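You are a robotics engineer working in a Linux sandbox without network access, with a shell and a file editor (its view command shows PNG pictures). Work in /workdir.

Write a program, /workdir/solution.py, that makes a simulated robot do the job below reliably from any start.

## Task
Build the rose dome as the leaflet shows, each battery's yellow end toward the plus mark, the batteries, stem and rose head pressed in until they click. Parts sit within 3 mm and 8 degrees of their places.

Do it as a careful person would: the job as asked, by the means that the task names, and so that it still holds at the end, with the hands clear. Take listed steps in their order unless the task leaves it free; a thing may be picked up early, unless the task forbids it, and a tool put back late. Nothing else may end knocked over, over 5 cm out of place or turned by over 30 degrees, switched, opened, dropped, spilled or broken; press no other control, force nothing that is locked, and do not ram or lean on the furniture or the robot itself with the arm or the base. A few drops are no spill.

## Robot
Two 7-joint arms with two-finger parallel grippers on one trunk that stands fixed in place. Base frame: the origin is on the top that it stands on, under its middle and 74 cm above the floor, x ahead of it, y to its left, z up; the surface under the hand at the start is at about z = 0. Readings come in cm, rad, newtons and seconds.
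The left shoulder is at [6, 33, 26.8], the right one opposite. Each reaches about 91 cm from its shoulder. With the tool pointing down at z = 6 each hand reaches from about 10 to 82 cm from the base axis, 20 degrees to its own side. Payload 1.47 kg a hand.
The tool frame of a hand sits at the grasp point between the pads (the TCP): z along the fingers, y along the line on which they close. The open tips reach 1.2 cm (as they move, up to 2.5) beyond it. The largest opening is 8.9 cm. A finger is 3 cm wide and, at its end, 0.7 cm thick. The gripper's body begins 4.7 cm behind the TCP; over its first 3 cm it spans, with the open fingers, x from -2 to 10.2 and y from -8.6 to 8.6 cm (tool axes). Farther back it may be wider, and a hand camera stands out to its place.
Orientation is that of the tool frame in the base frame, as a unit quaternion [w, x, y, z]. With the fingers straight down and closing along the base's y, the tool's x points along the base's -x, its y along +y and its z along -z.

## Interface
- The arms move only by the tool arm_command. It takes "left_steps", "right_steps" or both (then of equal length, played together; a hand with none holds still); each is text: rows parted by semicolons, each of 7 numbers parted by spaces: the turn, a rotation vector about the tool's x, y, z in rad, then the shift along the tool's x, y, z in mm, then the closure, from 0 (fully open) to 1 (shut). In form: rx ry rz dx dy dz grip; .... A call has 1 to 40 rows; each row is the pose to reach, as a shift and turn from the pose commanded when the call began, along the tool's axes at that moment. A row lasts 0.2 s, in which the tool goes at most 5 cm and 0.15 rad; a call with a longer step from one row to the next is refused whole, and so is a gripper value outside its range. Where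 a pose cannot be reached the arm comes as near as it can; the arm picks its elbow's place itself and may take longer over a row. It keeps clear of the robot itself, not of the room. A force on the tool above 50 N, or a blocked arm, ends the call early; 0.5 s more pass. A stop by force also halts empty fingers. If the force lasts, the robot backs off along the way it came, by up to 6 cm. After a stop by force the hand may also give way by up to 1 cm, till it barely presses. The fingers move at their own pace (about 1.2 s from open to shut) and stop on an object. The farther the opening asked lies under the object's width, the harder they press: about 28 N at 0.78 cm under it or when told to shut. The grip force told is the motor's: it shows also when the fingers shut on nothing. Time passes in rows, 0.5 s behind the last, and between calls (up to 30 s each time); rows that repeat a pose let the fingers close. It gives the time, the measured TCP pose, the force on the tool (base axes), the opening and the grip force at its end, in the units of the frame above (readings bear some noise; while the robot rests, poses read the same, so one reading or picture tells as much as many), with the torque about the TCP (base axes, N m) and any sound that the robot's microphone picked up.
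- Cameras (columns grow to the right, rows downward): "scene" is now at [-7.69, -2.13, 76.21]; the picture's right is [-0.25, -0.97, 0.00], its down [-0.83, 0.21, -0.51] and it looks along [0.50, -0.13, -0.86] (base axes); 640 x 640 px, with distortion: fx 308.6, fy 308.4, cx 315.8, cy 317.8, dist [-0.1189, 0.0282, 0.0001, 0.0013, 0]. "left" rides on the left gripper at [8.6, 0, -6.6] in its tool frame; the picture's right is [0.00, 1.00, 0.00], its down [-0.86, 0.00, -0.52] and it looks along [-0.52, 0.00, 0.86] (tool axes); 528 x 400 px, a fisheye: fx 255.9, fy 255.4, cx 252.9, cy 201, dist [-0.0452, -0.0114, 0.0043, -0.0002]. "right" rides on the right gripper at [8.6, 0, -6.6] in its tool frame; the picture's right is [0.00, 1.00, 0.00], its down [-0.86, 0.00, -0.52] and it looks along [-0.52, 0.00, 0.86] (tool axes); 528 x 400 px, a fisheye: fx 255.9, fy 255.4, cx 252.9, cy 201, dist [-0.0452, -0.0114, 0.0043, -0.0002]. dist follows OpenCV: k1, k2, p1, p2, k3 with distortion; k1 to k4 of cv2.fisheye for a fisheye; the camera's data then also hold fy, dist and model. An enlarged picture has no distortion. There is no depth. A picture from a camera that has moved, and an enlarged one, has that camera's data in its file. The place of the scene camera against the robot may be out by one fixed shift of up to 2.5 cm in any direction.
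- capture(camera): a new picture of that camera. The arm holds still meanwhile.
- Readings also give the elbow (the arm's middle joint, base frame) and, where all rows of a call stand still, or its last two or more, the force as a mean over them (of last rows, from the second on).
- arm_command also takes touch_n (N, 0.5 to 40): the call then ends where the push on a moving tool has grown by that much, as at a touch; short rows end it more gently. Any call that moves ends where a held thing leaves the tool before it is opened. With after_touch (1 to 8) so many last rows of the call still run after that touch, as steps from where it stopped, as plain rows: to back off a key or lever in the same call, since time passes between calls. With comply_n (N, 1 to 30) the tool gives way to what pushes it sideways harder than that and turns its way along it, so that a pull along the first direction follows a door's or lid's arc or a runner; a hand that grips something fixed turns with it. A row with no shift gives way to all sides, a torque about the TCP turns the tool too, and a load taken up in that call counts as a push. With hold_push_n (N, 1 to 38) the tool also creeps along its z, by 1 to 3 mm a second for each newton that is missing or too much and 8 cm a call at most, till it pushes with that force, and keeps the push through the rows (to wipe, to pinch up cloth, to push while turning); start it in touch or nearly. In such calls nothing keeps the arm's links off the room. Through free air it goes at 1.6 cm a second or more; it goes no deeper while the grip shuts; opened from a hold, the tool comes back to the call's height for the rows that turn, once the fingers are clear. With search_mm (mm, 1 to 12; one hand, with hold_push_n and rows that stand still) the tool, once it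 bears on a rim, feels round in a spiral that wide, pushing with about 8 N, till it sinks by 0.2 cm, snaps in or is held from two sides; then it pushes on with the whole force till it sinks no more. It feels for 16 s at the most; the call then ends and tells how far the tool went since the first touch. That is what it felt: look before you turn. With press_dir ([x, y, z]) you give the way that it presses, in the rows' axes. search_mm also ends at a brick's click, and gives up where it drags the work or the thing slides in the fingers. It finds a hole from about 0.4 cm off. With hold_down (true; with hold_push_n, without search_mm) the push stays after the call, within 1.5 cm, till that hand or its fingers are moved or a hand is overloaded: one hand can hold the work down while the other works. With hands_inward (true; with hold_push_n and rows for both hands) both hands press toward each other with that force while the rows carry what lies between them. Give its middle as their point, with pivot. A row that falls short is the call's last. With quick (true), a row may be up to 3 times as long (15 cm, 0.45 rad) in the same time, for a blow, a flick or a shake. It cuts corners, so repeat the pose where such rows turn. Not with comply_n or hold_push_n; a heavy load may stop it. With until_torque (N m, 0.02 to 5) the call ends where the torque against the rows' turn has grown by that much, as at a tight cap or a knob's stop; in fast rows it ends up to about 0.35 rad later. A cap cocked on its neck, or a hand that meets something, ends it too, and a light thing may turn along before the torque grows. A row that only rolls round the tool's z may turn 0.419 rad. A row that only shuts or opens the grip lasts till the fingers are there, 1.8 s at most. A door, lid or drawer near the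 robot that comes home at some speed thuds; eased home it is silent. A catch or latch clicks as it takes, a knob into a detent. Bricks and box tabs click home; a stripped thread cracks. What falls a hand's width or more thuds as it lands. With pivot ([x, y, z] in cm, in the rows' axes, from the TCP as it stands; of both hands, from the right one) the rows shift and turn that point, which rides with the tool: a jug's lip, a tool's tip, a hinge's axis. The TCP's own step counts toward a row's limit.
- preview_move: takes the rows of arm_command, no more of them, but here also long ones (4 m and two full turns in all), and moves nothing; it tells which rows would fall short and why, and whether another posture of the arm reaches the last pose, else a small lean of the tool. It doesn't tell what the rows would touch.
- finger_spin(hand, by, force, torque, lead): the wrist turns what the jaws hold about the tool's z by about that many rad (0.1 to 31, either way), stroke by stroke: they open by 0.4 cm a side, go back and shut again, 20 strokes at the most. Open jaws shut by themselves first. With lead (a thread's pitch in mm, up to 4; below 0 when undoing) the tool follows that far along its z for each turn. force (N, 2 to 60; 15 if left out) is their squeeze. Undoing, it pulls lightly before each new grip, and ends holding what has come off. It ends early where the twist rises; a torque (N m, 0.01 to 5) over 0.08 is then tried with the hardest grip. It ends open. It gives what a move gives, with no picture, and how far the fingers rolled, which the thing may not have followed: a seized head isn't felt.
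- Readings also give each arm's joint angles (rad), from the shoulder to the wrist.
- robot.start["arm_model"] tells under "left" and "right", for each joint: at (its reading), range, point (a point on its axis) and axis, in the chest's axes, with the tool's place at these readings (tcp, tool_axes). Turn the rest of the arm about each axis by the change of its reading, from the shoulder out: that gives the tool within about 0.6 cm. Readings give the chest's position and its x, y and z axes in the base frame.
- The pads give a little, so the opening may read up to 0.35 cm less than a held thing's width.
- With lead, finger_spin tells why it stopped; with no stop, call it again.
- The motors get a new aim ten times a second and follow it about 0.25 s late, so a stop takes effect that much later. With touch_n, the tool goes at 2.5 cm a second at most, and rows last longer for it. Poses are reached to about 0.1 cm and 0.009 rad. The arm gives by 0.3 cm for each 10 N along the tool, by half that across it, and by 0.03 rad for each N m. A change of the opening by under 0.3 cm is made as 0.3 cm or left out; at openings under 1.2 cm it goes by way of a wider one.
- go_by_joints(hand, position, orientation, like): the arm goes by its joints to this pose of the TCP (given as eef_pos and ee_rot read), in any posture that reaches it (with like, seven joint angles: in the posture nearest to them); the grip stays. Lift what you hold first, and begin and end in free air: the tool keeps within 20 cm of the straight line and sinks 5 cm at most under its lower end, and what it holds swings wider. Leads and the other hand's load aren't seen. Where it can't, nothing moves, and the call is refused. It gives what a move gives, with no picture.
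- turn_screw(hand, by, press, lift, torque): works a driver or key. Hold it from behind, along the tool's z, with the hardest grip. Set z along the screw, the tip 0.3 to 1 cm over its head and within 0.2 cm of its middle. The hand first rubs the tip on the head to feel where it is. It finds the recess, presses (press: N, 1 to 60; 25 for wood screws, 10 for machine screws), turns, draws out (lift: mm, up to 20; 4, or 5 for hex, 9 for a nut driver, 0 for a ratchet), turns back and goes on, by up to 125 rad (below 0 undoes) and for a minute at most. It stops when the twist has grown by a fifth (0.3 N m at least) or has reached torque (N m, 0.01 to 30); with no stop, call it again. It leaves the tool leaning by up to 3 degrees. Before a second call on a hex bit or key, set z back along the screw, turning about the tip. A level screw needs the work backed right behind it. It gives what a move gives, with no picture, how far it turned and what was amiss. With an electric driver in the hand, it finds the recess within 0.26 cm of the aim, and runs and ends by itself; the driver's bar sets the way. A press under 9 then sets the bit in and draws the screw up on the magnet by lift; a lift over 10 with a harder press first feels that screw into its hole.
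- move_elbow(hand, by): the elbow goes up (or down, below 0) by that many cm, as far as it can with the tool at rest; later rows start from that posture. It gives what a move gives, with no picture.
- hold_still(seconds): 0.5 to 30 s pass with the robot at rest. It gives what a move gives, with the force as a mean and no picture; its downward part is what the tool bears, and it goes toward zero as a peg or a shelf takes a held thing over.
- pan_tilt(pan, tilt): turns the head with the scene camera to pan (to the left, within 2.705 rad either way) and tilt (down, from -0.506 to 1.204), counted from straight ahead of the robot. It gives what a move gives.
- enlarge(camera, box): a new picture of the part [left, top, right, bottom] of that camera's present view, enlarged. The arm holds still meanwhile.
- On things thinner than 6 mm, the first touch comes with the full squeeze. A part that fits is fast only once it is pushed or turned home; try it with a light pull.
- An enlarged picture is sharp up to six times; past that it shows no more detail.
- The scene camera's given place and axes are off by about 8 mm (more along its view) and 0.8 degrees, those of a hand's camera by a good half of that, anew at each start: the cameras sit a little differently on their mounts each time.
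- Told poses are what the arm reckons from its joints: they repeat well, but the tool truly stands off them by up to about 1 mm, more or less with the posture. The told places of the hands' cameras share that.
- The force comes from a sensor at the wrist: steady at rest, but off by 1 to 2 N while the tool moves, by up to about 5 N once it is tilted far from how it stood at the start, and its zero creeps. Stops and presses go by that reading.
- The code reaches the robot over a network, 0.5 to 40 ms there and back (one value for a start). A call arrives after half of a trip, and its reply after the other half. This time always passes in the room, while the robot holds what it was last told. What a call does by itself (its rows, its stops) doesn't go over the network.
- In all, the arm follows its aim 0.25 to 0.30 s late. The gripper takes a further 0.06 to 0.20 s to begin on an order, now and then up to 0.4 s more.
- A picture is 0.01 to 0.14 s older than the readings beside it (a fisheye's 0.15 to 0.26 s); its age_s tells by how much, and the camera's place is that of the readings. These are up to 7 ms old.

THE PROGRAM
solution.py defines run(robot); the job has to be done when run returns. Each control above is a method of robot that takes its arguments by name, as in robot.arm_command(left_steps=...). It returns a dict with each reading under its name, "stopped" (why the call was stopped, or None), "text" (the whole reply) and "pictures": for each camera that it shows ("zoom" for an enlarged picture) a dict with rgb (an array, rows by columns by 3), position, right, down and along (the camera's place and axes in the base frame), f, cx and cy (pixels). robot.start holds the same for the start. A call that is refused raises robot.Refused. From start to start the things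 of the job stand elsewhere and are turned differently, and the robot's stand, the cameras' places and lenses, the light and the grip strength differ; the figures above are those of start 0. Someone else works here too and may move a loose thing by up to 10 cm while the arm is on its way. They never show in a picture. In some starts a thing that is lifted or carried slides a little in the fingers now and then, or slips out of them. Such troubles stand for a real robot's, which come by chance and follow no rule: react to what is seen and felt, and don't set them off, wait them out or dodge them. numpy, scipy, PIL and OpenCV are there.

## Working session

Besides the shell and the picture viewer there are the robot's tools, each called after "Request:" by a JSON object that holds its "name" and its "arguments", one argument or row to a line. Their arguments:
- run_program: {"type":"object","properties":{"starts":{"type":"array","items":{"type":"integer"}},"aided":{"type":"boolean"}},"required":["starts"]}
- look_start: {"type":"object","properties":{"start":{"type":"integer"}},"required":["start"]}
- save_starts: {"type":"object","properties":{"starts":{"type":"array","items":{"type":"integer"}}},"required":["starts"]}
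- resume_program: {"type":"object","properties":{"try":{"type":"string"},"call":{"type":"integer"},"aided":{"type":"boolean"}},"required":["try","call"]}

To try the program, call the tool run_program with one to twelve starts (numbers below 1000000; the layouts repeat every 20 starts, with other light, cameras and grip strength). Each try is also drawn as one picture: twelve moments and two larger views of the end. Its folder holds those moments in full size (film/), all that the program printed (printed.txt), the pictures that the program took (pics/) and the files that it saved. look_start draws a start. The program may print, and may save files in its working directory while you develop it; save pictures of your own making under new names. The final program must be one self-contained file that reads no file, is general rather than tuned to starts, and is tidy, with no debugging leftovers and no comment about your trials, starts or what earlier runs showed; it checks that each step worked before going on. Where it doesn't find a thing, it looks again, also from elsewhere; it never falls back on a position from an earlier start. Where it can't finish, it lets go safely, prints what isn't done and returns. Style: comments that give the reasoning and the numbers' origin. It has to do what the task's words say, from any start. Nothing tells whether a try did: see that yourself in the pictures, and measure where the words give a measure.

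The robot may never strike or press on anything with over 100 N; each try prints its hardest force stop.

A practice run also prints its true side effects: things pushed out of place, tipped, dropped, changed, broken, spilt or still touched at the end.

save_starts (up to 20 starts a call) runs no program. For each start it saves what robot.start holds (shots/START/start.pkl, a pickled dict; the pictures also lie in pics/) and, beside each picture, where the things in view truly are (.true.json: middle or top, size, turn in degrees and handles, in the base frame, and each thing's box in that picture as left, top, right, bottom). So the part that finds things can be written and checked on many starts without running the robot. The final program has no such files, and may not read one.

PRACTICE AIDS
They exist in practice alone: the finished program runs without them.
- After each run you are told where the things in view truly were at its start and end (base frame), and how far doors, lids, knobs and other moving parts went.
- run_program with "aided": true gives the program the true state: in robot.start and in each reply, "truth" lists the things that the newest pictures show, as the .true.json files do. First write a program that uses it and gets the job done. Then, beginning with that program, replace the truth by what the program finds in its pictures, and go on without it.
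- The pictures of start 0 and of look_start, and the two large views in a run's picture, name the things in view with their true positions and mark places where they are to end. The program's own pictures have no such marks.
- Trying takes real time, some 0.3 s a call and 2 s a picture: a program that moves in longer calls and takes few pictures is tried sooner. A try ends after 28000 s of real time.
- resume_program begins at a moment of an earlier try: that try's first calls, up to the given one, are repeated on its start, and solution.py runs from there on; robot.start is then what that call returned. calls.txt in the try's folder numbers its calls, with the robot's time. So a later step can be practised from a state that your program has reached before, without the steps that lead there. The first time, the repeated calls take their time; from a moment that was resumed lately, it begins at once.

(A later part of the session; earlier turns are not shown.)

```bash
cd /workdir; cat dev/c_cam.py dev/d_parts.py
```

```text
# ---------------------------------------------------------------- pictures

class View:
    """A picture with its camera: maps points of the base frame to pixels and back."""

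    def __init__(self, picture, mount=Pose(), tool=None, gap=FULL_GAP, load=()):
        self.rgb, self.tool, self.gap, self.load = picture["rgb"], tool, gap, load
        axes = np.column_stack([picture[k] for k in ("right", "down", "along")])
        self.told = Pose(picture["position"], Rotation.from_matrix(axes).as_matrix())
        self.camera = self.told * mount
        self.focal = np.array([picture["f"], picture.get("fy", picture["f"])])
        self.centre = np.array([picture["cx"], picture["cy"]])
        self.model, self.dist = picture.get("model"), picture.get("dist")
        self.size = np.array(self.rgb.shape[1::-1])

    def pixels(self, points, camera=None):
        c = (camera or self.camera).inverse()(points)
        flat = c[..., :2] / np.maximum(c[..., 2:], 1e-3)
        k = self.dist
        if self.model == "fisheye":
            angle = np.arctan2(length(c[..., :2]), c[..., 2])
            flat = unit(c[..., :2]) * (angle * np.polyval([*k[::-1], 1], angle ** 2))[..., None]
        elif k is not None:
            a, b, r2 = flat[..., 0], flat[..., 1], np.minimum((flat ** 2).sum(-1), 4)
            s = np.polyval([k[4], k[1], k[0], 1], r2)
            flat = np.stack([a * s + 2 * k[2] * a * b + k[3] * (r2 + 2 * a * a),
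                             b * s + k[2] * (r2 + 2 * b * b) + 2 * k[3] * a * b], -1)
        return flat * self.focal + self.centre

    def rays(self, pixels):
        """Directions through these pixels; for enlarged pictures, which have no distortion."""
        flat = (np.asarray(pixels, float) - self.centre) / self.focal
        return unit(np.concatenate([flat, np.ones_like(flat[..., :1])], -1)) @ self.camera.R.T

    @cached_property
    def shades(self):
        """Log of the colours, so that a step between two colours is the same in any light."""
        return np.log(cv2.GaussianBlur(self.rgb.astype(np.float32), (0, 0), 1.0) + 10)

    def scale(self, point):
        """Pixels per cm at this point."""
        return self.focal[0] / max(self.camera.axis @ (point - self.camera.p), 5.0)

    def shows(self, points):
        """Which points lie in the picture and not behind the camera's own fingers or their load."""
        pixels = self.pixels(points)
        seen = ((pixels > 3) & (pixels < self.size - 4)).all(-1)
        if self.tool is not None:
            back, tip = self.tool.inverse(), tip_reach(self.gap)
            eye = back(self.camera.p)
            way = back(points) - eye + 1e-9
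            for side in (1, -1):
                corners = np.array([[-FINGER_HALF, side * (self.gap / 2 - 0.04), -9],
                                    [FINGER_HALF, side * (self.gap / 2 + 1.3), tip + 0.1]])
                hits = (corners[:, None] - eye) / way.reshape(-1, 3)
                enter, leave = hits.min(0).max(1), hits.max(0).min(1)
                seen &= ~((enter < leave) & (enter < 1.03)).reshape(seen.shape)
            for *middle, radius in self.load:
                share = np.clip(way @ (middle - eye) / (way ** 2).sum(-1), 0, 1)
                seen &= length(eye + share[..., None] * way - middle) > radius
        return seen


def sample(image, pixels):
    pixels = np.asarray(pixels, np.float32)
    return cv2.remap(image, pixels[..., 0], pixels[..., 1], cv2.INTER_LINEAR,
                     borderMode=cv2.BORDER_REPLICATE)


# ---------------------------------------------------------------- fitting outlines

# An outline is a function from the eye's place, in the thing's own frame, to rows of 12
# numbers: a point on a visible edge, the edge's direction, the way out of the shape, and
# a cue, weights on log red, green and blue whose sum is higher inside than outside.
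DARK = np.array([-0.33, -0.33, -0.33])
BRIGHT = -DARK
YELLOW = np.array([0.4, 0.4, -0.8])
GREEN = np.array([-1.0, 0.8, -0.2])
RED = np.array([0.8, -0.9, -0.1])
WOOD = np.array([1.6, -1.0, -0.8])
PAPER = np.array([-2.0, 0.0, 2.0])
ANY = np.zeros(3)   # any change of colour


def edge_rows(points, along, out, cue):
    return np.hstack([np.broadcast_to(a, np.shape(points)) for a in (points, along, out, cue)])


def rim(z, radius, cue, eye=None, side=1, middle=(0, 0), n=40):
    """A level circle; with eye only its near half (side 1) or far half (side -1)."""
    out = heading(np.arange(n) * TURN / n)
    if eye is not None:
        out = out[side * (out @ eye - radius) > 0.1 * length(eye[:2])]
    return edge_rows(at_height(middle, z) + radius * out, np.cross(UP, out), out, cue)


def stroke(a, b, out, cue, n=10):
    """A straight edge from a to b."""
    a, b = np.array(a, float), np.array(b, float)
    return edge_rows(a + np.linspace(0.08, 0.92, n)[:, None] * (b - a), unit(b - a), out, cue)


def flanks(low, high, radius, cue, eye, n=10):
    """The two straight sides of an upright cylinder; none when it is seen end on."""
    if length(eye[:2]) < max(1.5 * radius, 0.15 * abs(eye[2])):
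        return np.zeros((0, 12))
    spread = np.arccos(radius / length(eye[:2]))
    outs = heading(bearing(eye) + np.array([spread, -spread]))
    return np.vstack([stroke(radius * out + low * UP, radius * out + high * UP, out, cue, n)
                      for out in outs])


def turned(pose, rows):
    """Rows given in the frame pose."""
    return np.hstack([pose(rows[:, :3]), rows[:, 3:6] @ pose.R.T, rows[:, 6:9] @ pose.R.T, rows[:, 9:]])


def moved(pose, outline):
    """The outline of a thing that has this pose."""
    return lambda eye: turned(pose, outline(pose.inverse()(eye)))


def in_picture(view, pose, outline):
    """The outline's visible rows, with their pixels and outward normals in the picture."""
    rows = outline(pose.inverse()(view.camera.p))
    rows = rows[view.shows(pose(rows[:, :3]))]
    pixels = view.pixels(pose(rows[:, :3]))
    along, out = (view.pixels(pose(rows[:, :3] + 0.01 * rows[:, k:k + 3])) - pixels for k in (3, 6))
    normals = unit(along)[:, ::-1] * [1, -1]
    return rows, pixels, normals * np.sign((normals * out).sum(1, keepdims=True))


def contrast(steps, cues):
    """How well colour steps (inside minus outside; last axis) agree with their cues."""
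    return np.where(cues.any(-1), (steps * cues).sum(-1), length(steps) * 0.58)


def find_edges(view, pose, outline, reach):
    """For each outline point the best edge within reach cm, across the outline.

    Gives the points, the edges' pixels, their normals and their weights (0: no edge).
    """
    rows, pixels, normals = in_picture(view, pose, outline)
    if not len(rows):
        return rows[:, :3], pixels, normals, np.zeros(0)
    span = max(reach * view.scale(pose.p), 3.5)
    pitch = max(0.5, span / 30)
    across = np.arange(-span - 3 * pitch, span + 3 * pitch, pitch)
    grid = pixels[:, None] + across[:, None] * normals[:, None]
    sideways = normals[:, None, ::-1] * [1, -1]
    profile = sum(sample(view.shades, grid + s * sideways) for s in (-1.5, 0, 1.5)) / 3
    blur = max(1.0, pitch)
    # Scaled so that a sharp edge gives about the size of its step.
    steps = -ndimage.gaussian_filter1d(profile, blur / pitch, axis=1, order=1) * (3 + 2 * blur) / pitch
    strength = contrast(steps, rows[:, None, 9:])
    peaks = (strength[:, 1:-1] >= strength[:, :-2]) & (strength[:, 1:-1] > strength[:, 2:])
    merit = np.sqrt(np.maximum(strength[:, 1:-1], 0)) * peaks * np.exp(-(across[1:-1] / span) ** 2)
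    best, each = merit.argmax(1) + 1, np.arange(len(rows))
    left, top, right = (strength[each, best + k] for k in (-1, 0, 1))
    offset = across[best] + pitch * np.clip((left - right) / (2 * (left - 2 * top + right) - 1e-9), -1, 1)
    weights = np.clip((top - 0.05) / 0.12, 0, 1) * (merit.max(1) > 0)
    return rows[:, :3], pixels + offset[:, None] * normals, normals, weights


def beside(view, pose, edges, camera=None):
    """How far (cm) an outline's points lie beside the edges that were found for them."""
    points, pixels, normals, _ = edges
    return ((view.pixels(pose(points), camera) - pixels) * normals).sum(1) / view.scale(pose.p)


def solve_edges(misses, weights, spread, tolerance, start):
    """Robust Gauss-Newton: the numbers, expected within spread of 0, that make misses small."""
    x = start.copy()
    for _ in range(4):
        miss = misses(x)
        J = np.column_stack([(misses(x + 1e-4 * e) - miss) / 1e-4 for e in np.eye(len(x))])
        # Neighbouring edge points err together, so each counts as a quarter of a measurement.
        w = weights / (1 + (miss / tolerance) ** 2) ** 2 / (2 * tolerance) ** 2
        x -= np.linalg.solve(J.T @ (J * w[:, None]) + np.diag(spread ** -2.0),
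                             J.T @ (w * miss) + x / spread ** 2)
    return x


def fit(views, outline, guess, spread, reach=0.3, frame=np.eye(3)):
    """Move the pose guess till the outline lies on the edges in all views.

    spread: how far the guess may be off along (cm) and about (rad) the axes of frame.
    Gives the pose and the share of the outline that has an edge on it.
    """
    def posed(x):
        return Pose(guess.p + frame @ x[:3], rot(frame @ x[3:]) @ guess.R)

    def misses(x):
        return np.concatenate([beside(view, posed(x), edges) for view, edges in zip(views, found)])

    x, finest = np.zeros(6), 1.0 / min(view.scale(guess.p) for view in views)
    for share in (1, 0.7, 0.45, 0.3, 0.2, 0.2):
        found = [find_edges(view, posed(x), outline, reach * share) for view in views]
        weights = np.concatenate([f[3] for f in found])
        if weights.sum() < 6:
            return guess, 0.0
        x = solve_edges(misses, weights, np.array(spread, float), max(reach * share / 3, finest), x)
    return posed(x), float(np.mean(weights * (np.abs(misses(x)) < max(0.035, 1.5 * finest))))


def search(view, outline, guesses, reach, level=UP):
    """Slide each guess across the picture by up to reach cm; gives the best pose and its score.

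    The shift is made in the plane at right angles to level.
    """
    scale = view.scale(guesses[0].p)
    shrink = max(1.0, reach * scale / 40, scale / 30)
    image = cv2.GaussianBlur(view.shades, (0, 0), 0.6 * shrink)
    n = int(reach * scale / shrink) + 1
    shifts = np.mgrid[-n:n + 1, -n:n + 1].reshape(2, -1).T * shrink
    shifts = shifts[length(shifts) <= reach * scale + shrink]
    best = guesses[0], 0.0
    for guess in guesses:
        rows, pixels, normals = in_picture(view, guess, outline)
        if len(rows) < 8:
            continue
        grid, side = pixels[:, None] + shifts, 1.5 * shrink * normals[:, None]
        strength = contrast(sample(image, grid - side) - sample(image, grid + side), rows[:, None, 9:])
        score = np.tanh(strength / 0.25).mean(0)
        if score.max() > best[1]:
            anchor = guess(rows[:, :3].mean(0))
            ray = view.rays(view.pixels(anchor) + shifts[score.argmax()])
            reached = view.camera.p + ray * (level @ (anchor - view.camera.p)) / (level @ ray)
            best = guess.shifted(reached - anchor), float(score.max())
    return best


def scan(view, rows, yaws, middle, radius, pitch):
    """Try an outline, as seen from above, at every place of the table near middle and at each yaw.

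    Gives the best few poses with their scores (0 to 1).
    """
    n, margin = int(radius / pitch), int(length(rows[:, :2]).max() / pitch) + 3
    grid = at_height(middle, 0) + pitch * np.mgrid[-n - margin:n + margin + 1, -n - margin:n + margin + 1,
                                                   0:1][..., 0].transpose(1, 2, 0)
    image = cv2.GaussianBlur(view.shades, (0, 0), max(0.01, 0.5 * pitch * view.scale(at_height(middle, 0)) - 1))
    # The picture is laid flat once for each height and cue, so that trying all places is a shift.
    kinds, kind = np.unique(np.column_stack([np.round(2 * rows[:, 2]) / 2, rows[:, 9:]]), axis=0, return_inverse=True)
    flat = [sample(image @ np.float32(k[1:] / 0.3), view.pixels(grid + k[0] * UP)) for k in kinds]
    scores = np.zeros((len(yaws), 2 * n + 1, 2 * n + 1), np.float32)
    for score, yaw in zip(scores, yaws):
        at = turned(upright([0, 0, 0], yaw), rows)
        inside, outside = (np.rint(at[:, :2] / pitch + s * at[:, 6:8]).astype(int) + margin for s in (-1.1, 1.1))
        for k, (a, b), (c, d) in zip(kind.ravel(), inside, outside):
            step = flat[k][a:a + 2 * n + 1, b:b + 2 * n + 1] - flat[k][c:c + 2 * n + 1, d:d + 2 * n + 1]
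            score += np.clip(step, -1, 1, out=step)
    places = grid[margin:-margin, margin:-margin]
    best = scores.max(0) / len(rows) * view.shows(places + rows[:, 2].max() * UP)
    found = []
    for _ in range(6):
        i, j = np.unravel_index(best.argmax(), best.shape)
        found.append((upright(places[i, j], yaws[scores[:, i, j].argmax()]), float(best[i, j])))
        best[length(places - places[i, j]) < 1.5 + 0.3 * margin * pitch] = 0
    return found


def crossing(eyes, points, guess):
    """Where the lines from the eyes through these points meet; guess settles what they leave open."""
    across = [np.eye(3) - np.outer(way, way) for way in unit(np.array(points) - eyes)]
    weak = 0.001 * np.eye(3)
    return np.linalg.solve(sum(across) + weak, sum(a @ eye for a, eye in zip(across, eyes)) + weak @ guess)


def locate(views, outline, guesses, reach, spread):
    """Find an outline within reach cm of one of the guesses in each view, then fit it in all."""
    found = [search(view, outline, guesses, reach) for view in views]
    best = max(found, key=lambda f: f[1])[0]
    middle = best.R @ outline(100 * UP)[:, :3].mean(0)
    points = [pose.p + middle for pose, _ in found]
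    met = crossing([view.camera.p for view in views], points, best.p + middle) - middle
    if length(met - best.p) < 3 * spread[2] + 0.3:
        best = Pose(met, best.R)
    return fit(views, outline, best, spread)


def calibrate(views, found, guess, tool):
    """The camera's true pose in its told frame; gives that mount and the thing's pose.

    All views but the last show one thing that stands on the table near the pose guess, the last
    one shows the hand's own fingertips with the tool at tool. found: their edges in each view.
    """
    def unpack(x):
        return Pose(x[:3], rot(x[3:6])), upright(at_height(guess.p, 0) + x[6:9], guess.yaw + x[9])

    def misses(x):
        mount, pose = unpack(x)
        return np.concatenate([beside(view, tool if view is views[-1] else pose, edges, view.told * mount)
                               for view, edges in zip(views, found)])

    # A mount is off by about 5 mm and half a degree; the arm knows the table's height to 1 mm.
    spread = np.array([0.5, 0.5, 0.5, 0.01, 0.01, 0.01, 2, 2, 0.03, 0.2])
    # The arm's own errors don't enter the view of the fingertips, so that counts for much more.
    weights = np.concatenate([edges[3] for edges in found[:-1]] + [25 * found[-1][3]])
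    x = np.zeros(10)
    for tolerance in (1.0, 0.3, 0.1):
        x = solve_edges(misses, weights, spread, tolerance, x)
    return unpack(x)


# ---------------------------------------------------------------- the parts' outlines

# Sizes are in cm, measured on the parts with the calibrated hand cameras. Each part's frame
# has its origin in the middle of its foot and z up, as it stands in the finished dome.
DECK, POST_TOP, POST_R = 2.4, 6.4, 0.675   # base: its deck and the post in the middle
MARK_X, MARK_R = 3.41, 1.065               # the plus mark lies toward +x, the minus toward -x
CRADLE_Y, CRADLE_Z = 2.9, 2.63             # the floors of the two battery cradles
CELL_R, CELL_HALF = 0.72, 2.47             # battery; its yellow end lies toward +x
STEM_R, PIN_R, STEM_LENGTH = 0.29, 0.33, 7.7
HUB_R, HUB_HOLE = 0.65, 0.35               # the tubes of the leaves and of the rose head
DOME_R, KNOB_R, KNOB_TOP, FLANGE = 6.05, 1.1, 20.8, 18.0
BLOOM_Z, BLOOM_R = 4.2, 2.5                # the rose head's red ball
LEAFLET_BACK, LEAFLET_TOP = 14.3, 26.5     # its top edge, from its lower one


def base_outline(eye):
    rows = [rim(DECK, MARK_R, YELLOW, middle=(MARK_X, 0)), rim(DECK, MARK_R, GREEN, middle=(-MARK_X, 0)),
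            rim(POST_TOP, POST_R, DARK, eye, -1, n=24), flanks(DECK + 0.5, POST_TOP, POST_R, DARK, eye)]
    for y in (CRADLE_Y, -CRADLE_Y):
        for side in (1, -1):
            z = DECK if side * (eye[1] - y) > 0 else CRADLE_Z
            edge = y + side * 0.675
            rows.append(stroke((-1.3, edge, z), (1.3, edge, z), side * Y, DARK, 6))
    return np.vstack(rows)


def upright_battery(eye):
    """With its yellow end up; the colour changes 1 cm from the middle."""
    rows = [flanks(-CELL_HALF, 1.0, CELL_R, GREEN, eye), flanks(1.0, CELL_HALF, CELL_R, YELLOW, eye, 6)]
    for z, radius, out, cue in ((1.0, CELL_R, -1, YELLOW - GREEN), (-CELL_HALF, CELL_R - 0.04, -1, GREEN),
                                (CELL_HALF, CELL_R - 0.04, 1, YELLOW)):
        face_shows = z != 1.0 and out * (eye[2] - z) > 0   # the end faces are green
        edge = rim(z, radius, GREEN if face_shows else cue, at_height(eye, 0), -1 if face_shows else 1, n=16)
        edge[:, 6:9] = out * UP
        rows.append(edge)
    return np.vstack(rows)


battery_outline = moved(Pose(CELL_R * UP, rot(np.pi / 2 * Y)), upright_battery)


def tube(height, radius, hole, cue, eye):
    """An upright tube, seen from above: its hole, its lit top and its silhouette."""
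    return np.vstack([rim(height, hole, DARK, n=24), rim(height, radius, cue, eye, -1, n=24),
                      rim(height, radius, BRIGHT, eye, 1, n=24)])


def cover_outline(eye):
    return np.vstack([tube(4.0, 1.21, 0.75, -YELLOW, eye), rim(2.35, 5.0, GREEN, eye, -1),
                      rim(0, 5.22, GREEN, eye, 1)])


def post_outline(eye):
    """The post's top, as it shows inside the cover's collar."""
    return np.vstack([rim(POST_TOP, 0.43, DARK, n=24), rim(POST_TOP, POST_R - 0.04, BRIGHT, n=24)])


def ring_outline(eye):
    lamps = [rim(1.1, 0.185, YELLOW, middle=1.755 * heading(k * TURN / 8), n=6) for k in range(8)]
    return np.vstack([rim(1.1, 2.2, BRIGHT, n=32), rim(1.1, 1.3, DARK, n=24), *lamps])


def stem_outline(eye):
    return np.vstack([flanks(2.6, STEM_LENGTH - 0.2, STEM_R, GREEN, eye, 20),
                      rim(STEM_LENGTH - 0.05, STEM_R - 0.04, GREEN, eye, -1, n=16),
                      rim(2.0, HUB_R, GREEN, eye, -1, n=16), rim(1.6, HUB_R, GREEN, eye, 1, n=16)])


def shaft_outline(low, top, eye):
    """The bare end of the stem in the build, where it has all colours behind it."""
    return np.vstack([flanks(low, top - 0.1, STEM_R, ANY, eye, 14), rim(top - 0.05, STEM_R - 0.04, ANY, eye, -1, n=24)])


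def stem_foot_outline(eye):
    """What shows of the stem below the fingers that hold it: its collar and the pin under that."""
    collar = rim(1.6, HUB_R, GREEN, eye, 1, n=48)
    return np.vstack([flanks(0.1, 1.0, PIN_R, GREEN, eye), rim(0.02, PIN_R, GREEN, eye, 1, n=24), collar[abs(collar[:, :3] @ unit(np.cross(eye, UP))) > PIN_R]])


def blades(corners, count, cue):
    """So many like leaves round the z axis; corners: one leaf's edge, anticlockwise."""
    rows = []
    for k in range(count):
        edge = np.transpose(corners) @ rot(k * TURN / count * UP).T
        rows += [stroke(a, b, unit(np.cross(b - a, UP)), cue, 2) for a, b in zip(edge, edge[1:])]
    return np.vstack(rows)


def leaves_outline(height, count, corners):
    edges = blades(corners, count, GREEN)
    return lambda eye: np.vstack([tube(height, HUB_R, HUB_HOLE, GREEN, eye), rim(0, HUB_R, GREEN, eye, 1, n=24),
                                  flanks(0, height / 2, HUB_R, GREEN, eye, 4), edges])


pair_outline = leaves_outline(1.8, 2, [[0.89, 1.44, 2.23, 3.02, 3.81, 4.68, 3.81, 3.02, 2.23, 1.44, 0.89],
                                       [-0.53, -0.88, -1.08, -0.99, -0.62, 0.0, 0.9, 1.27, 1.44, 1.14, 0.68],
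                                       [0.86, 1.25, 1.6, 1.51, 1.65, 1.5, 1.62, 1.71, 1.5, 1.12, 0.99]])
trio_outline = leaves_outline(1.8, 3, [[0.8, 1.15, 1.65, 2.15, 2.65, 3.21, 2.65, 2.15, 1.65, 1.15, 0.8],
                                       [-0.21, -0.41, -0.58, -0.61, -0.47, -0.07, 0.71, 0.97, 0.98, 0.71, 0.38],
                                       [0.85, 1.19, 1.39, 1.38, 1.47, 1.25, 1.51, 1.48, 1.41, 1.13, 0.91]])
star_outline = leaves_outline(1.2, 5, [[0.89, 1.25, 1.61, 1.91, 1.61, 1.25, 0.89],
                                       [-0.34, -0.39, -0.27, 0.0, 0.27, 0.39, 0.34],
                                       [1.03, 1.12, 1.08, 1.02, 1.08, 1.12, 1.03]])
TAILS = turned(Pose(R=rot(np.radians(-50) * UP)), blades(
    [[1.6, 2.8, 3.7, 4.63, 4.62, 3.7, 2.8, 1.6], [-0.46, -0.59, -0.67, -0.75, 1.08, 0.84, 0.61, 0.33],
     [0.55, 0.53, 0.35, 0.16, 0.16, 0.35, 0.53, 0.55]], 2, RED))


def bow_outline(eye):
    """Its ring and two flat tails; the loops, along x, look different from every side."""
    return np.vstack([tube(1.39, 1.49, 1.16, RED, eye), rim(0, 1.49, RED, eye, 1, n=24), TAILS])


def socket_outline(eye):
    """The green tube under the rose head, seen from any side."""
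    rows = [flanks(0, 1.1, HUB_R - 0.02, GREEN, eye), rim(0, HUB_R - 0.02, GREEN, eye, 1 if eye[2] > 0 else -1, n=24)]
    if eye[2] < -0.3 * length(eye[:2]):
        rows.append(rim(0, HUB_HOLE, DARK, n=12))
    return np.vstack(rows)


def knob_outline(eye):
    return np.vstack([rim(KNOB_TOP - 0.1, KNOB_R - 0.08, YELLOW, eye, -1, n=24),
                      flanks(FLANGE + 0.6, KNOB_TOP - 0.2, KNOB_R, YELLOW, eye),
                      rim(FLANGE, 1.66, YELLOW, eye, -1, n=32), rim(FLANGE - 0.4, 1.66, YELLOW, eye, 1, n=32)])


def dome_outline(eye):
    """The glass hardly shows; its gold knob and the gold band round its foot do."""
    return np.vstack([knob_outline(eye), rim(0, DOME_R - 0.05, YELLOW + DARK, eye, 1),
                      rim(0.35, DOME_R, YELLOW + DARK, eye, -1)])


def tips_outline(gap):
    """The ends and outer edges of the hand's own fingers, in the tool frame."""
    tip, outer = tip_reach(gap), gap / 2 + 0.7
    rows = np.vstack([stroke((FINGER_HALF, outer - 0.4, tip), (FINGER_HALF, outer, tip), UP, DARK, 8),
                      stroke((FINGER_HALF, outer, tip), (FINGER_HALF, outer, tip - 1.5), Y, DARK, 8)])
    return lambda eye: np.vstack([rows, rows * ([1, -1, 1] * 3 + [1] * 3)])


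def slab_outline(half_x, half_y, top):
    corners = [(half_x, -half_y, top), (half_x, half_y, top), (-half_x, half_y, top), (-half_x, -half_y, top)]
    corners = np.array(corners + corners[:1])
    edges = np.vstack([stroke(a, b, unit(np.cross(b - a, UP)), WOOD, 14) for a, b in zip(corners, corners[1:])])
    return lambda eye: edges


def leaflet_outline(eye):
    """Its sloping face: the lower edge runs along y through the origin, the top lies toward +x."""
    foot, top = np.array([0, 21, 0.1]), np.array([0.55 * LEAFLET_BACK, 21, 0.55 * LEAFLET_TOP])
    flip = np.array([1, -1, 1])
    return np.vstack([stroke(foot, foot * flip, -X, PAPER, 24), stroke(foot, top, Y, PAPER, 14),
                      stroke(foot * flip, top * flip, -Y, PAPER, 14)])
```

```bash
cd /workdir; cat dev/e_things.py dev/f_table.py
```

```text
# ---------------------------------------------------------------- the things on the table

ABOVE = 100 * UP
FIXED = 0.002   # as a spread: this turn is not to be fitted


def by_hue(rows):
    """The same rows, deaf to brightness: shadows and black things then count for nothing."""
    cues = rows[:, 9:]
    tinted = np.ptp(cues, axis=1, keepdims=True) > 0
    return np.hstack([rows[:, :9], np.where(tinted, 1.5 * (cues - cues.mean(1, keepdims=True)), cues)])


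def widened(rows, by):
    """The same rows, scanned with a longer step from inside to outside."""
    return rows * ([1] * 6 + [by] * 3 + [1] * 3)


def beads(radius, z, size, count, turn=0.0):
    """So many spheres of this size on a level circle."""
    middles = radius * heading(turn + np.arange(count) * TURN / count) + z * UP
    return np.column_stack([middles, np.full(count, size)])


def pole(heights, size):
    return np.array([(0, 0, z, size) for z in heights], float)


class Thing:
    """Something that is found from above and that the arms keep clear of."""

    middle = np.zeros(3)   # the point by which it is found, in its own frame
    raised = 0.0           # how high its foot is expected

    def __init__(self, name, outline, solid, turns, core, sure, plan=None, pitch=0.25):
        self.name, self.outline = name, outline
        self.solid = np.vstack(solid)   # spheres that fill it
        self.top = (self.solid[:, 2] + self.solid[:, 3]).max()
        self.turns = turns              # how often it looks the same in a full turn; 0: round
        self.core = core                # radius of the patch of table that it has to itself
        self.sure = sure                # scan score from which it counts as seen
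        self.plan = outline(ABOVE) if plan is None else plan   # what the scan looks for
        self.pitch = pitch              # the scan's cell
        self.pose = None                # unknown till it is seen, and while it is held
        self.seat = None                # its pose in the base's frame, once it is built in

    @property
    def place(self):
        return self.pose(self.middle)

    def yaws(self):
        """Steps that move its outer edge by under three scan cells."""
        if not self.turns:
            return np.zeros(1)
        span = TURN / self.turns
        return np.linspace(0, span, int(span * length(self.plan[:, :2]).max() / (2.6 * self.pitch)) + 2)[:-1]

    def from_scan(self, pose, view):
        """Its pose, given where the scan found its plan; of like turns the one it had before."""
        if self.pose is None or self.turns == 1:
            return pose
        turn = wrap(pose.yaw - self.pose.yaw, TURN / self.turns) if self.turns else 0.0
        return upright(pose.p, self.pose.yaw + turn)

    def gauge(self, views, guess):
        """Its exact pose from close views, with the share of its outline that was seen there."""
        turns = np.linspace(-0.35, 0.35, 9) if self.turns else [0.0]
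        return locate(views, self.outline, [guess * Pose(R=rot(turn * UP)) for turn in turns], 1.6,
                      [0.3, 0.3, 0.5, FIXED, FIXED, 0.1 if self.turns else FIXED])

    def spheres(self, pose):
        return placed(pose.p[None], pose.R[None], self.solid)[0]

    def extent(self, pose):
        """Points all over it, by which a picture is framed."""
        return pose(np.vstack([self.solid[:, :3] + self.solid[:, 3:] * way for way in (X, -X, Y, -Y)]))

    def obstacles(self):
        return [balls(self.spheres(self.pose))]


class Board(Thing):
    """A wooden plate; parts may lie on it."""

    def __init__(self, name, half, pegs, turns, sure, pitch):
        super().__init__(name, slab_outline(*half), pegs, turns, 0, sure, pitch=pitch)
        self.half = np.array(half)

    def from_scan(self, pose, view):
        """Fingers pass close by its edges and pegs, so the scan's coarse steps are not good enough."""
        pose = super().from_scan(pose, view)
        exact, score = fit([view], self.outline, pose, [0.4, 0.4, FIXED, FIXED, FIXED, 0.04], 0.8)
        return exact if score > 0.3 else pose

    def obstacles(self):
        return super().obstacles() + [block(self.pose, self.half)]


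class Leaflet(Thing):
    def __init__(self):
        super().__init__("leaflet", leaflet_outline, [pole([0], 0)], 1, 0, 0.45,
                         widened(leaflet_outline(ABOVE), 1.5), 0.5)

    def yaws(self):
        return np.radians(np.arange(-30, 31, 2.0))   # it stands facing the robot

    def obstacles(self):
        back, face = self.pose.inverse(), unit([-LEAFLET_TOP, 0, LEAFLET_BACK])

        def distance(points):
            p = back(points)
            return np.maximum.reduce([p @ face, np.abs(p[..., 1]) - 21, p[..., 2] - LEAFLET_TOP, p[..., 0] - 19.3])
        return [distance]


# ---------------------------------------------------------------- the parts and their grips

ROUND = np.arange(16) * TURN / 16
LEANS = (0.0, 0.22, -0.22, 0.42, -0.42, 0.6, -0.6)


def grips(sides, leans, low, contact, width, across=0.0, ahead=0.0):
    """Grips from above, as (tool pose in the part's frame, cost), the camera toward each of sides.

    The fingers' lowest corner is at height low, and at height contact the pads' middle is on
    the part's axis, but for across (along the tool's y) and ahead (the axis toward the camera).
    """
    made = []
    for lean in leans:
        slope, rise = np.tan(abs(lean)) + 1e-9, contact - low
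        covered = min(rise / slope, 2 * FINGER_HALF / np.cos(lean) - rise * slope)
        way = 1 if lean >= 0 else -1
        for side in sides:
            R = pointing_down(side, lean)
            corner = low * UP + (way * (covered - rise * slope) / 2 - ahead) * heading(side)
            made.append((Pose(corner + R @ [-way * FINGER_HALF, across, -tip_reach(width)], R),
                         3 * abs(lean) + 8 * lean ** 2))
    return made


def along_leaves(count, leans, low, contact, width, across):
    """One pad on a leaf's tip, the other against the two leaves opposite."""
    leaves = np.arange(count) * TURN / count
    return [grip for way in (1, -1)
            for grip in grips(leaves + way * np.pi / 2, leans, low, contact, width, way * across)]


class Part(Thing):
    """A thing that is built in: how it is gripped and where it goes."""

    click = False    # it has to be pressed home
    heavy = False    # it has to hang straight
    clear = False    # the camera sees through it
    green = False    # it is hard to tell from the green build behind it
    squeeze = 0.0    # the opening that is asked for to hold it
    slack = 0.4      # it is down when it bears within so much of its height
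    play = 0.6       # seen farther from the axis, it is not on its guide

    def fitting(self, grips, widths, wide, height, lead, **traits):
        self.grips = grips
        self.widths = widths       # least and greatest opening while it is held
        self.wide = wide           # the opening with which the fingers come to it
        self.loose = wide          # and that with which they leave it
        self.height = height       # of its foot in the finished dome
        self.lead = lead           # how far above that it meets what guides it
        self.held_outline = self.outline
        self.tries = np.zeros(len(grips))   # how often each grip has come to nothing
        vars(self).update(traits)
        return self

    def seats(self):
        """Its poses in the finished dome, in the base's frame; the leaflet lines all up with x."""
        count = self.turns or len(ROUND)
        return [upright(self.height * UP, k * TURN / count) for k in range(count)]

    def gauge_built(self, views, due):
        """Its pose in the build. Green on green, any edge counts; clutter alone then scores under 0.3."""
        if self.green:
            pose, score = fit(views, lambda eye: self.outline(eye) * ([1] * 9 + [0] * 3), due,
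                              [0.15, 0.15, 0.2, FIXED, FIXED, 0.08 if self.turns else FIXED])
            if score > 0.42:
                return pose, score
        return self.gauge(views, due)

    def gauge_held(self, view, guess):
        """Its pose in the fingers. One view tells depth poorly, so that is trusted unless it has slid."""
        spread = np.array([0.3, 0.15, 0.04, 0.02, 0.05, 0.1 if self.turns else FIXED])
        found, _ = search(view, self.held_outline, [guess], 1.3, view.tool.axis)
        fits = [fit([view], self.held_outline, start, spread, frame=view.tool.R) for start in (guess, found)]
        # Mostly it has stayed where it was; a slide has to explain clearly more edges.
        stayed, slid = (score * len(in_picture(view, pose, self.held_outline)[0]) for pose, score in fits)
        pose, score = fits[int(slid > 1.15 * stayed)]
        if length(pose.p - guess.p) > 0.25:
            spread[2], spread[4] = 0.5, 0.12
            pose, score = fit([view], self.held_outline, pose, spread, frame=view.tool.R)
        return pose, score


class Battery(Part):
    def __init__(self):
        solid = [(x, 0, CELL_R, CELL_R) for x in np.linspace(-1.8, 1.8, 5)]
        super().__init__("battery", battery_outline, solid, 1, 1.0, 0.75, by_hue(battery_outline(ABOVE)))
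        # It first bears on the cradle's clips, 0.65 cm above its place.
        self.fitting(grips([0, np.pi], LEANS, 0.25, CELL_R, 1.4), (1.1, 1.7), 2.7, CRADLE_Z + 0.05, 1.5,
                     click=True, slack=0.9, loose=2.2)

    def seats(self):
        """In either cradle, rolled by 0.2 rad: leaning so, the inner finger misses the post."""
        middle = Pose(CELL_R * UP)
        return [Pose([0, side * CRADLE_Y, self.height]) * middle * Pose(R=rot(-0.2 * side * X)) * middle.inverse()
                for side in (1, -1)]


class Rose(Part):
    """It lies on its side, x upward. The pads take its bloom from above; the tool leans to stand it up."""

    middle = BLOOM_Z * UP

    def __init__(self):
        solid = [pole([BLOOM_Z], BLOOM_R), pole([0.6], 0.85), pole([1.8], 1.1)]
        super().__init__("rose head", socket_outline, solid, 0, 2.0, 0.85, by_hue(rim(BLOOM_R, 2.3, RED)), 0.4)
        made = []
        for lean in np.radians([35, 45, 55, 65, 75, 85]):
            for side in (0.0, 0.2, -0.2):
                R = pointing_down(side, lean)
                # The tips reach 1.3 cm past the bloom's middle.
                made.append((Pose(self.middle + R[:, 2] * (1.3 - tip_reach(5.0)), R), 2 * abs(lean - 0.9) + 5 * abs(side)))
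        self.fitting(made, (4.0, 5.9), 7.0, 11.6, 0.9, click=True, green=True)

    def lying(self, foot, bloom):
        axis = unit(bloom - foot)
        return Pose(foot, axes_from(axis, np.cross(axis, UP) + 1e-6 * Y))

    def bloom(self, views, guess):
        """The middle of the red ball near guess, or None."""
        points = []
        for view in views:
            red = view.shades[..., 0] - view.shades[..., 1:].max(-1) > 0.55
            pixels = np.argwhere(ndimage.binary_opening(red))[:, ::-1].astype(np.int32)
            pixels = pixels[length(pixels - view.pixels(guess)) < 3.6 * view.scale(guess)]
            if len(pixels) < 6 * view.scale(guess) ** 2:   # its outline holds about 15 square cm
                return None
            hull = cv2.moments(cv2.convexHull(pixels))
            points.append(view.camera.p + view.rays(np.array([hull["m10"], hull["m01"]]) / hull["m00"]))
        return crossing([view.camera.p for view in views], points, guess)

    def pointing(self, views, bloom):
        """Its pose with the socket in the greenest of all directions round the bloom."""
        k = np.arange(1500) + 0.5   # a golden-angle spiral spreads directions evenly
        rise = 1 - 2 * k / len(k)
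        ways = heading(2.39996 * k) * np.sqrt(1 - rise ** 2)[:, None] + UP * rise[:, None]
        ways = ways[ways[:, 2] > -0.42]   # lower, the socket would be in the table
        score = 0
        for view in views:
            green = view.shades[..., 1] - view.shades[..., 0]
            green = cv2.GaussianBlur(np.clip(green - np.median(green), 0, 0.3), (0, 0), 0.35 * view.scale(bloom))
            score = score + sample(green, view.pixels(bloom + 3.6 * ways)[:, None])[:, 0]
        return self.lying(bloom + BLOOM_Z * ways[score.argmax()], bloom)

    def from_scan(self, pose, view):
        return self.pointing([view], pose.p + BLOOM_R * UP)

    def gauge(self, views, guess):
        bloom = self.bloom(views, guess(self.middle))
        if bloom is None:
            return guess, 0.0
        if guess.tilt < 0.3:   # upright, it hides its socket
            return guess.shifted(bloom - guess(self.middle)), 1.0
        pose, score = fit(views, socket_outline, self.pointing(views, bloom), [0.3, 0.3, 0.3, 0.1, 0.1, 0.1], 0.4)
        return self.lying(pose.p, bloom), score

    gauge_built = gauge

    def gauge_held(self, view, guess):
        """Squeezed, the bloom stays where it is but may turn, so the socket is looked for all round."""
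        found, _ = search(view, socket_outline, [guess], 1.3, view.camera.axis)
        pose, score = fit([view], socket_outline, found, [0.3, 0.3, 0.3, 0.1, 0.1, 0.1])
        return Pose(pose.p, between(guess.axis, guess(self.middle) - pose.p) @ guess.R), score


def leaf_part(name, outline, count, height, leaf, sure, pitch, plan):
    solid = [pole([0.6, height - 0.6], 0.65)] + [beads(r, z, size, count) for r, z, size in leaf]
    return Part(name, outline, solid, count, 0.7, sure, plan, pitch)


def make_parts():
    """The parts in the leaflet's order."""
    solid = [beads(3.9, 1.3, 1.35, 16), beads(2.0, 1.4, 1.3, 6), pole([2.8], 1.25)]
    cover = Part("moss cover", cover_outline, solid, 0, 5.0, 0.65,
                 by_hue(np.vstack([rim(1.5, 5.2, GREEN), rim(4, 1.2, -YELLOW, n=12)])), 0.4)
    cover.fitting(grips(ROUND, LEANS, 2.95, 3.6, 2.3), (1.9, 2.7), 3.8, DECK, 4.0)

    ring = Part("light ring", ring_outline, [beads(1.7, 0.55, 0.58, 12)], 8, 2.0, 0.73, ring_outline(ABOVE)[:56], 0.2)
    ring.fitting(grips(ROUND, LEANS, 0.2, 0.7, 4.3), (3.8, 4.9), 5.8, 5.2, 1.2)

    shaft = np.vstack([rim(z, STEM_R, GREEN, n=8) for z in (3, 4, 5, 6, 7, 7.5)] + [rim(2, HUB_R, GREEN, n=16)])
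    stem = Part("stem", stem_outline, [pole(np.arange(0.3, 7.5, 0.59), 0.33), pole([1.8], 0.68)], 0, 0.7, 0.5, shaft, 0.2)
    # It stands in a socket of the peg board. The tips take it just over its collar, and push on that.
    stem.fitting(grips(ROUND, LEANS[:3], 2.1, 3.6, 0.6, ahead=0.7), (0.3, 0.9), 2.4, 4.8, 1.6,
                 click=True, green=True, raised=1.2, held_outline=stem_foot_outline)

    pair = leaf_part("leaf pair", pair_outline, 2, 1.8, [(1.5, 1.1, 0.8), (2.5, 1.3, 1.2), (3.8, 1.5, 0.8)],
                     0.7, 0.25, pair_outline(ABOVE)[48:])
    pair.fitting(grips([0, np.pi], LEANS, 0.3, 1.2, 2.0), (1.1, 2.8), 3.9, 6.8, 5.7, green=True)

    trio = leaf_part("leaf trio", trio_outline, 3, 1.8, [(1.4, 1.2, 0.6), (2.3, 1.2, 0.8)],
                     0.72, 0.25, trio_outline(ABOVE)[48:])
    trio.fitting(along_leaves(3, LEANS, 0.3, 1.3, 4.8, 0.78), (3.4, 5.3), 6.2, 8.6, 3.9, green=True)

    star = leaf_part("sepal star", star_outline, 5, 1.2, [(1.4, 1.0, 0.45)], 0.5, 0.2,
                     np.vstack([star_outline(ABOVE)[48:], widened(by_hue(rim(1.1, 1.55, GREEN, n=20)), 3.5)]))
    star.fitting(along_leaves(5, LEANS, 0.2, 1.05, 3.45, 0.17), (2.7, 3.9), 4.8, 10.4, 2.1, green=True)

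    # The thin gold band is scanned as two steps, each with its inner sample on the band.
    band = [rim(0.2, DOME_R - 0.1 + 0.27 * way, way * (YELLOW + DARK), n=24) for way in (1, -1)]
    dome = Part("dome", dome_outline, [beads(5.1, 1.0, 1.0, 16), pole([6.1, 9, 11.6], 6.1), pole([18, 19.7], 1.2)], 0, 5.8,
                0.36, np.vstack(band + [rim(FLANGE, 1.66, YELLOW, n=32), rim(20.5, KNOB_R, YELLOW, n=16)]))
    # Nothing centres it on the base, so it has to be seen well within the task's 3 mm.
    dome.fitting(grips(ROUND, LEANS[:5], 18.5, 19.7, 2.1), (1.7, 2.5), 4.0, 1.6, 3.6, heavy=True, clear=True, play=0.2)

    loops = [beads(r, z, size, 2) for r, z, size in ((2.2, 0.8, 0.6), (3.7, 1.0, 1.0), (3.9, 1.9, 0.9))]
    tails = [beads(r, 0.4, size, 2, np.radians(-48)) for r, size in ((2.4, 0.5), (3.9, 0.8))]
    bow = Part("bow", bow_outline, [pole([0.6], 1.4), *loops, *tails], 2, 1.5, 0.62, by_hue(bow_outline(ABOVE)))
    # Its ring is soft: an opening of 2.7 cm holds it with 2 to 3 N. Even so it rubs on the knob
    # till it is let go, and then slides down the rest of the way.
    bow.fitting(grips([-0.47, np.pi - 0.47], LEANS, 0.2, 0.8, 2.8), (2.5, 3.1), 4.3, 1.6 + FLANGE, 2.8,
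                squeeze=2.7, slack=1.8)
    return [Battery(), Battery(), cover, ring, stem, pair, trio, star, Rose(), dome, bow]


def make_base():
    solid = [beads(6.5, 0.8, 0.9, 28), beads(3.9, 1.9, 1.5, 12), pole([3.0, 3.9, 4.8, 5.7], 0.72)]
    return Thing("base", base_outline, solid, 1, 7.0, 0.72, base_outline(ABOVE)[::2], 0.33)


def make_boards():
    """The peg board, with the stem's socket at (-8.5, 4), and the small battery rest."""
    pegs = [(0, 4, 1.7, 0.3), (8.5, 4, 1.7, 0.3), (-5.5, -4.5, 1.7, 0.3), (5.5, -4.5, 1.7, 0.3), (-8.5, 4, 1.9, 0.9)]
    return [Board("peg board", (12, 8, 1.0), pegs, 2, 0.55, 0.5), Board("rest", (4, 4, 0.8), [pole([0], 0)], 4, 0.58, 0.33)]

# ---------------------------------------------------------------- what is known of the table

# The top, the wall behind it, and the mast of the scene camera: foot, neck, bar and leaning post.
ROOM = [lambda points: points[..., 2], lambda points: 76 - points[..., 0],
        cylinder([0, 0], 5, 4.5), cylinder([0, 0], 3.5, 8), block(Pose([-1, 0, 8.7]), np.array([7, 1.8, 1.2])),
        block(Pose([-9.5, 0, 45], rot(-0.26 * Y)), np.array([1.2, 1, 37]))]
FEET = np.array([[6, 33], [6, -33], [0, 0]])   # of the arms and of the mast


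def unseen(points):
    """While the tall things are not found, they may be anywhere but right at the arms' feet."""
    at_foot = length(points[..., None, :2] - FEET[:2]).min(-1) < 15
    return np.where(at_foot, 50.0, points[..., 2] - LEAFLET_TOP - 0.5)


class Table:
    """The things and where they were last seen."""

    def __init__(self):
        self.leaflet, self.boards, self.base, self.parts = Leaflet(), make_boards(), make_base(), make_parts()
        self.cover, self.ring, self.stem = self.parts[2:5]
        self.rose, self.dome = self.parts[8:10]
        # Plain shapes are looked for last, when the others have claimed their places.
        self.things = [self.leaflet, *self.boards, self.base] + [self.parts[i] for i in (2, 8, 9, 10, 0, 1, 5, 6, 3, 7, 4)]
        self.blind = True     # a tall thing may stand anywhere
        self.base_yaw = 0.0   # kept for when the cover hides the marks that show it

    def built(self):
        return [self.base] + [part for part in self.parts if part.seat is not None]

    def obstacles(self, ignore=()):
        return ROOM + [unseen] * self.blind + [distance for thing in self.things for distance in
                                               (thing.obstacles() if thing.pose and thing not in ignore else [])]

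    def record(self, thing, pose):
        """Note a thing's pose; what is built into the base goes with the base."""
        thing.pose = pose
        if thing is self.base:
            self.base_yaw = pose.yaw if pose else self.base_yaw
            for part in self.built()[1:]:
                part.pose = pose and pose * part.seat
        board = self.boards[0]
        if thing is self.stem and pose and board.pose and board.pose.inverse()(pose.p)[0] > 0:
            board.pose = board.pose * upright([0, 0, 0], np.pi)   # the stem tells its ends apart

    def floor(self, p):
        """The height of what a thing at p stands on."""
        return max([0.0] + [board.half[2] for board in self.boards
                            if board.pose and (np.abs(board.pose.inverse()(p))[:2] < board.half[:2]).all()])

    def possible(self, thing, p, view):
        """Not so, if another thing is there, or the leaflet is in the way: it shows the parts too."""
        if not -5 < p[0] < 74 or length(p[:2] - FEET).min() < 8:
            return False
        if thing is self.leaflet:
            return p[0] > 35 and abs(p[1]) < 35
        if self.leaflet.pose:
            way = p + np.linspace(0.02, 1, 40)[:, None] * (view.camera.p - p)
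            if self.leaflet.obstacles()[0](way).min() < -0.3:
                return False
        return not any(other is not thing and other.pose and other.seat is None and other.core and thing.core
                       and length((other.place - p)[:2]) < other.core + thing.core - 0.5
                       for other in self.things)

    def looks(self, thing):
        """What shows of a thing from above, and at which height: the cover hides the base's marks."""
        if thing is self.base and self.cover.seat:
            return self.cover, DECK
        return thing, thing.raised

    def spot(self, thing, views, near=None, radius=34.0):
        """Scan the views for a thing, near a place or under each camera; records it if it is seen."""
        shown, raised = self.looks(thing)
        plan = turned(Pose(raised * UP), shown.plan)
        hits = [(score, pose, view) for view in views
                for pose, score in scan(view, plan, shown.yaws(), view.camera.p if near is None else near, radius, shown.pitch)
                if score > 0.7 * shown.sure and self.possible(thing, pose.p, view)]

        def merit(hit):
            """A second view that agrees settles close calls."""
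            same = [score for score, pose, view in hits if view is not hit[2] and length(pose.p - hit[1].p) < 2.5]
            return hit[0] + 0.15 * max(same, default=0)
        sure = [hit for hit in hits if hit[0] >= shown.sure]
        if not sure:
            return False
        _, pose, view = max(sure, key=merit)
        # On a board, it is nearer to the camera along the same line of sight.
        higher = max(0, self.floor(pose.p) - raised) if thing.core else 0
        sight = view.camera.p - pose.p - plan[:, 2].mean() * UP
        pose = pose.shifted(higher * sight / sight[2] + thing.raised * UP)
        self.record(thing, thing.from_scan(pose, view) if shown is thing else upright(pose.p, self.base_yaw))
        return True

    def refresh(self, view):
        """Bring up to date all that the view should show; gives what is no longer to be seen there."""
        missing = []
        for thing in self.things[1:]:
            if thing.pose and thing.seat is None:
                shown, raised = self.looks(thing)
                place = thing.place
                if view.shows(upright(at_height(place, raised), thing.pose.yaw)(shown.plan[:, :3])).mean() > 0.85:
                    # Someone may have moved it by up to 10 cm.
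                    if not any(self.spot(thing, [view], place, radius) for radius in (2.5, 13)):
                        missing.append(thing)
                    elif length((thing.place - place)[:2]) > 1.5: log("MOVED", thing.name, place, thing.place)   #D
        return missing
```

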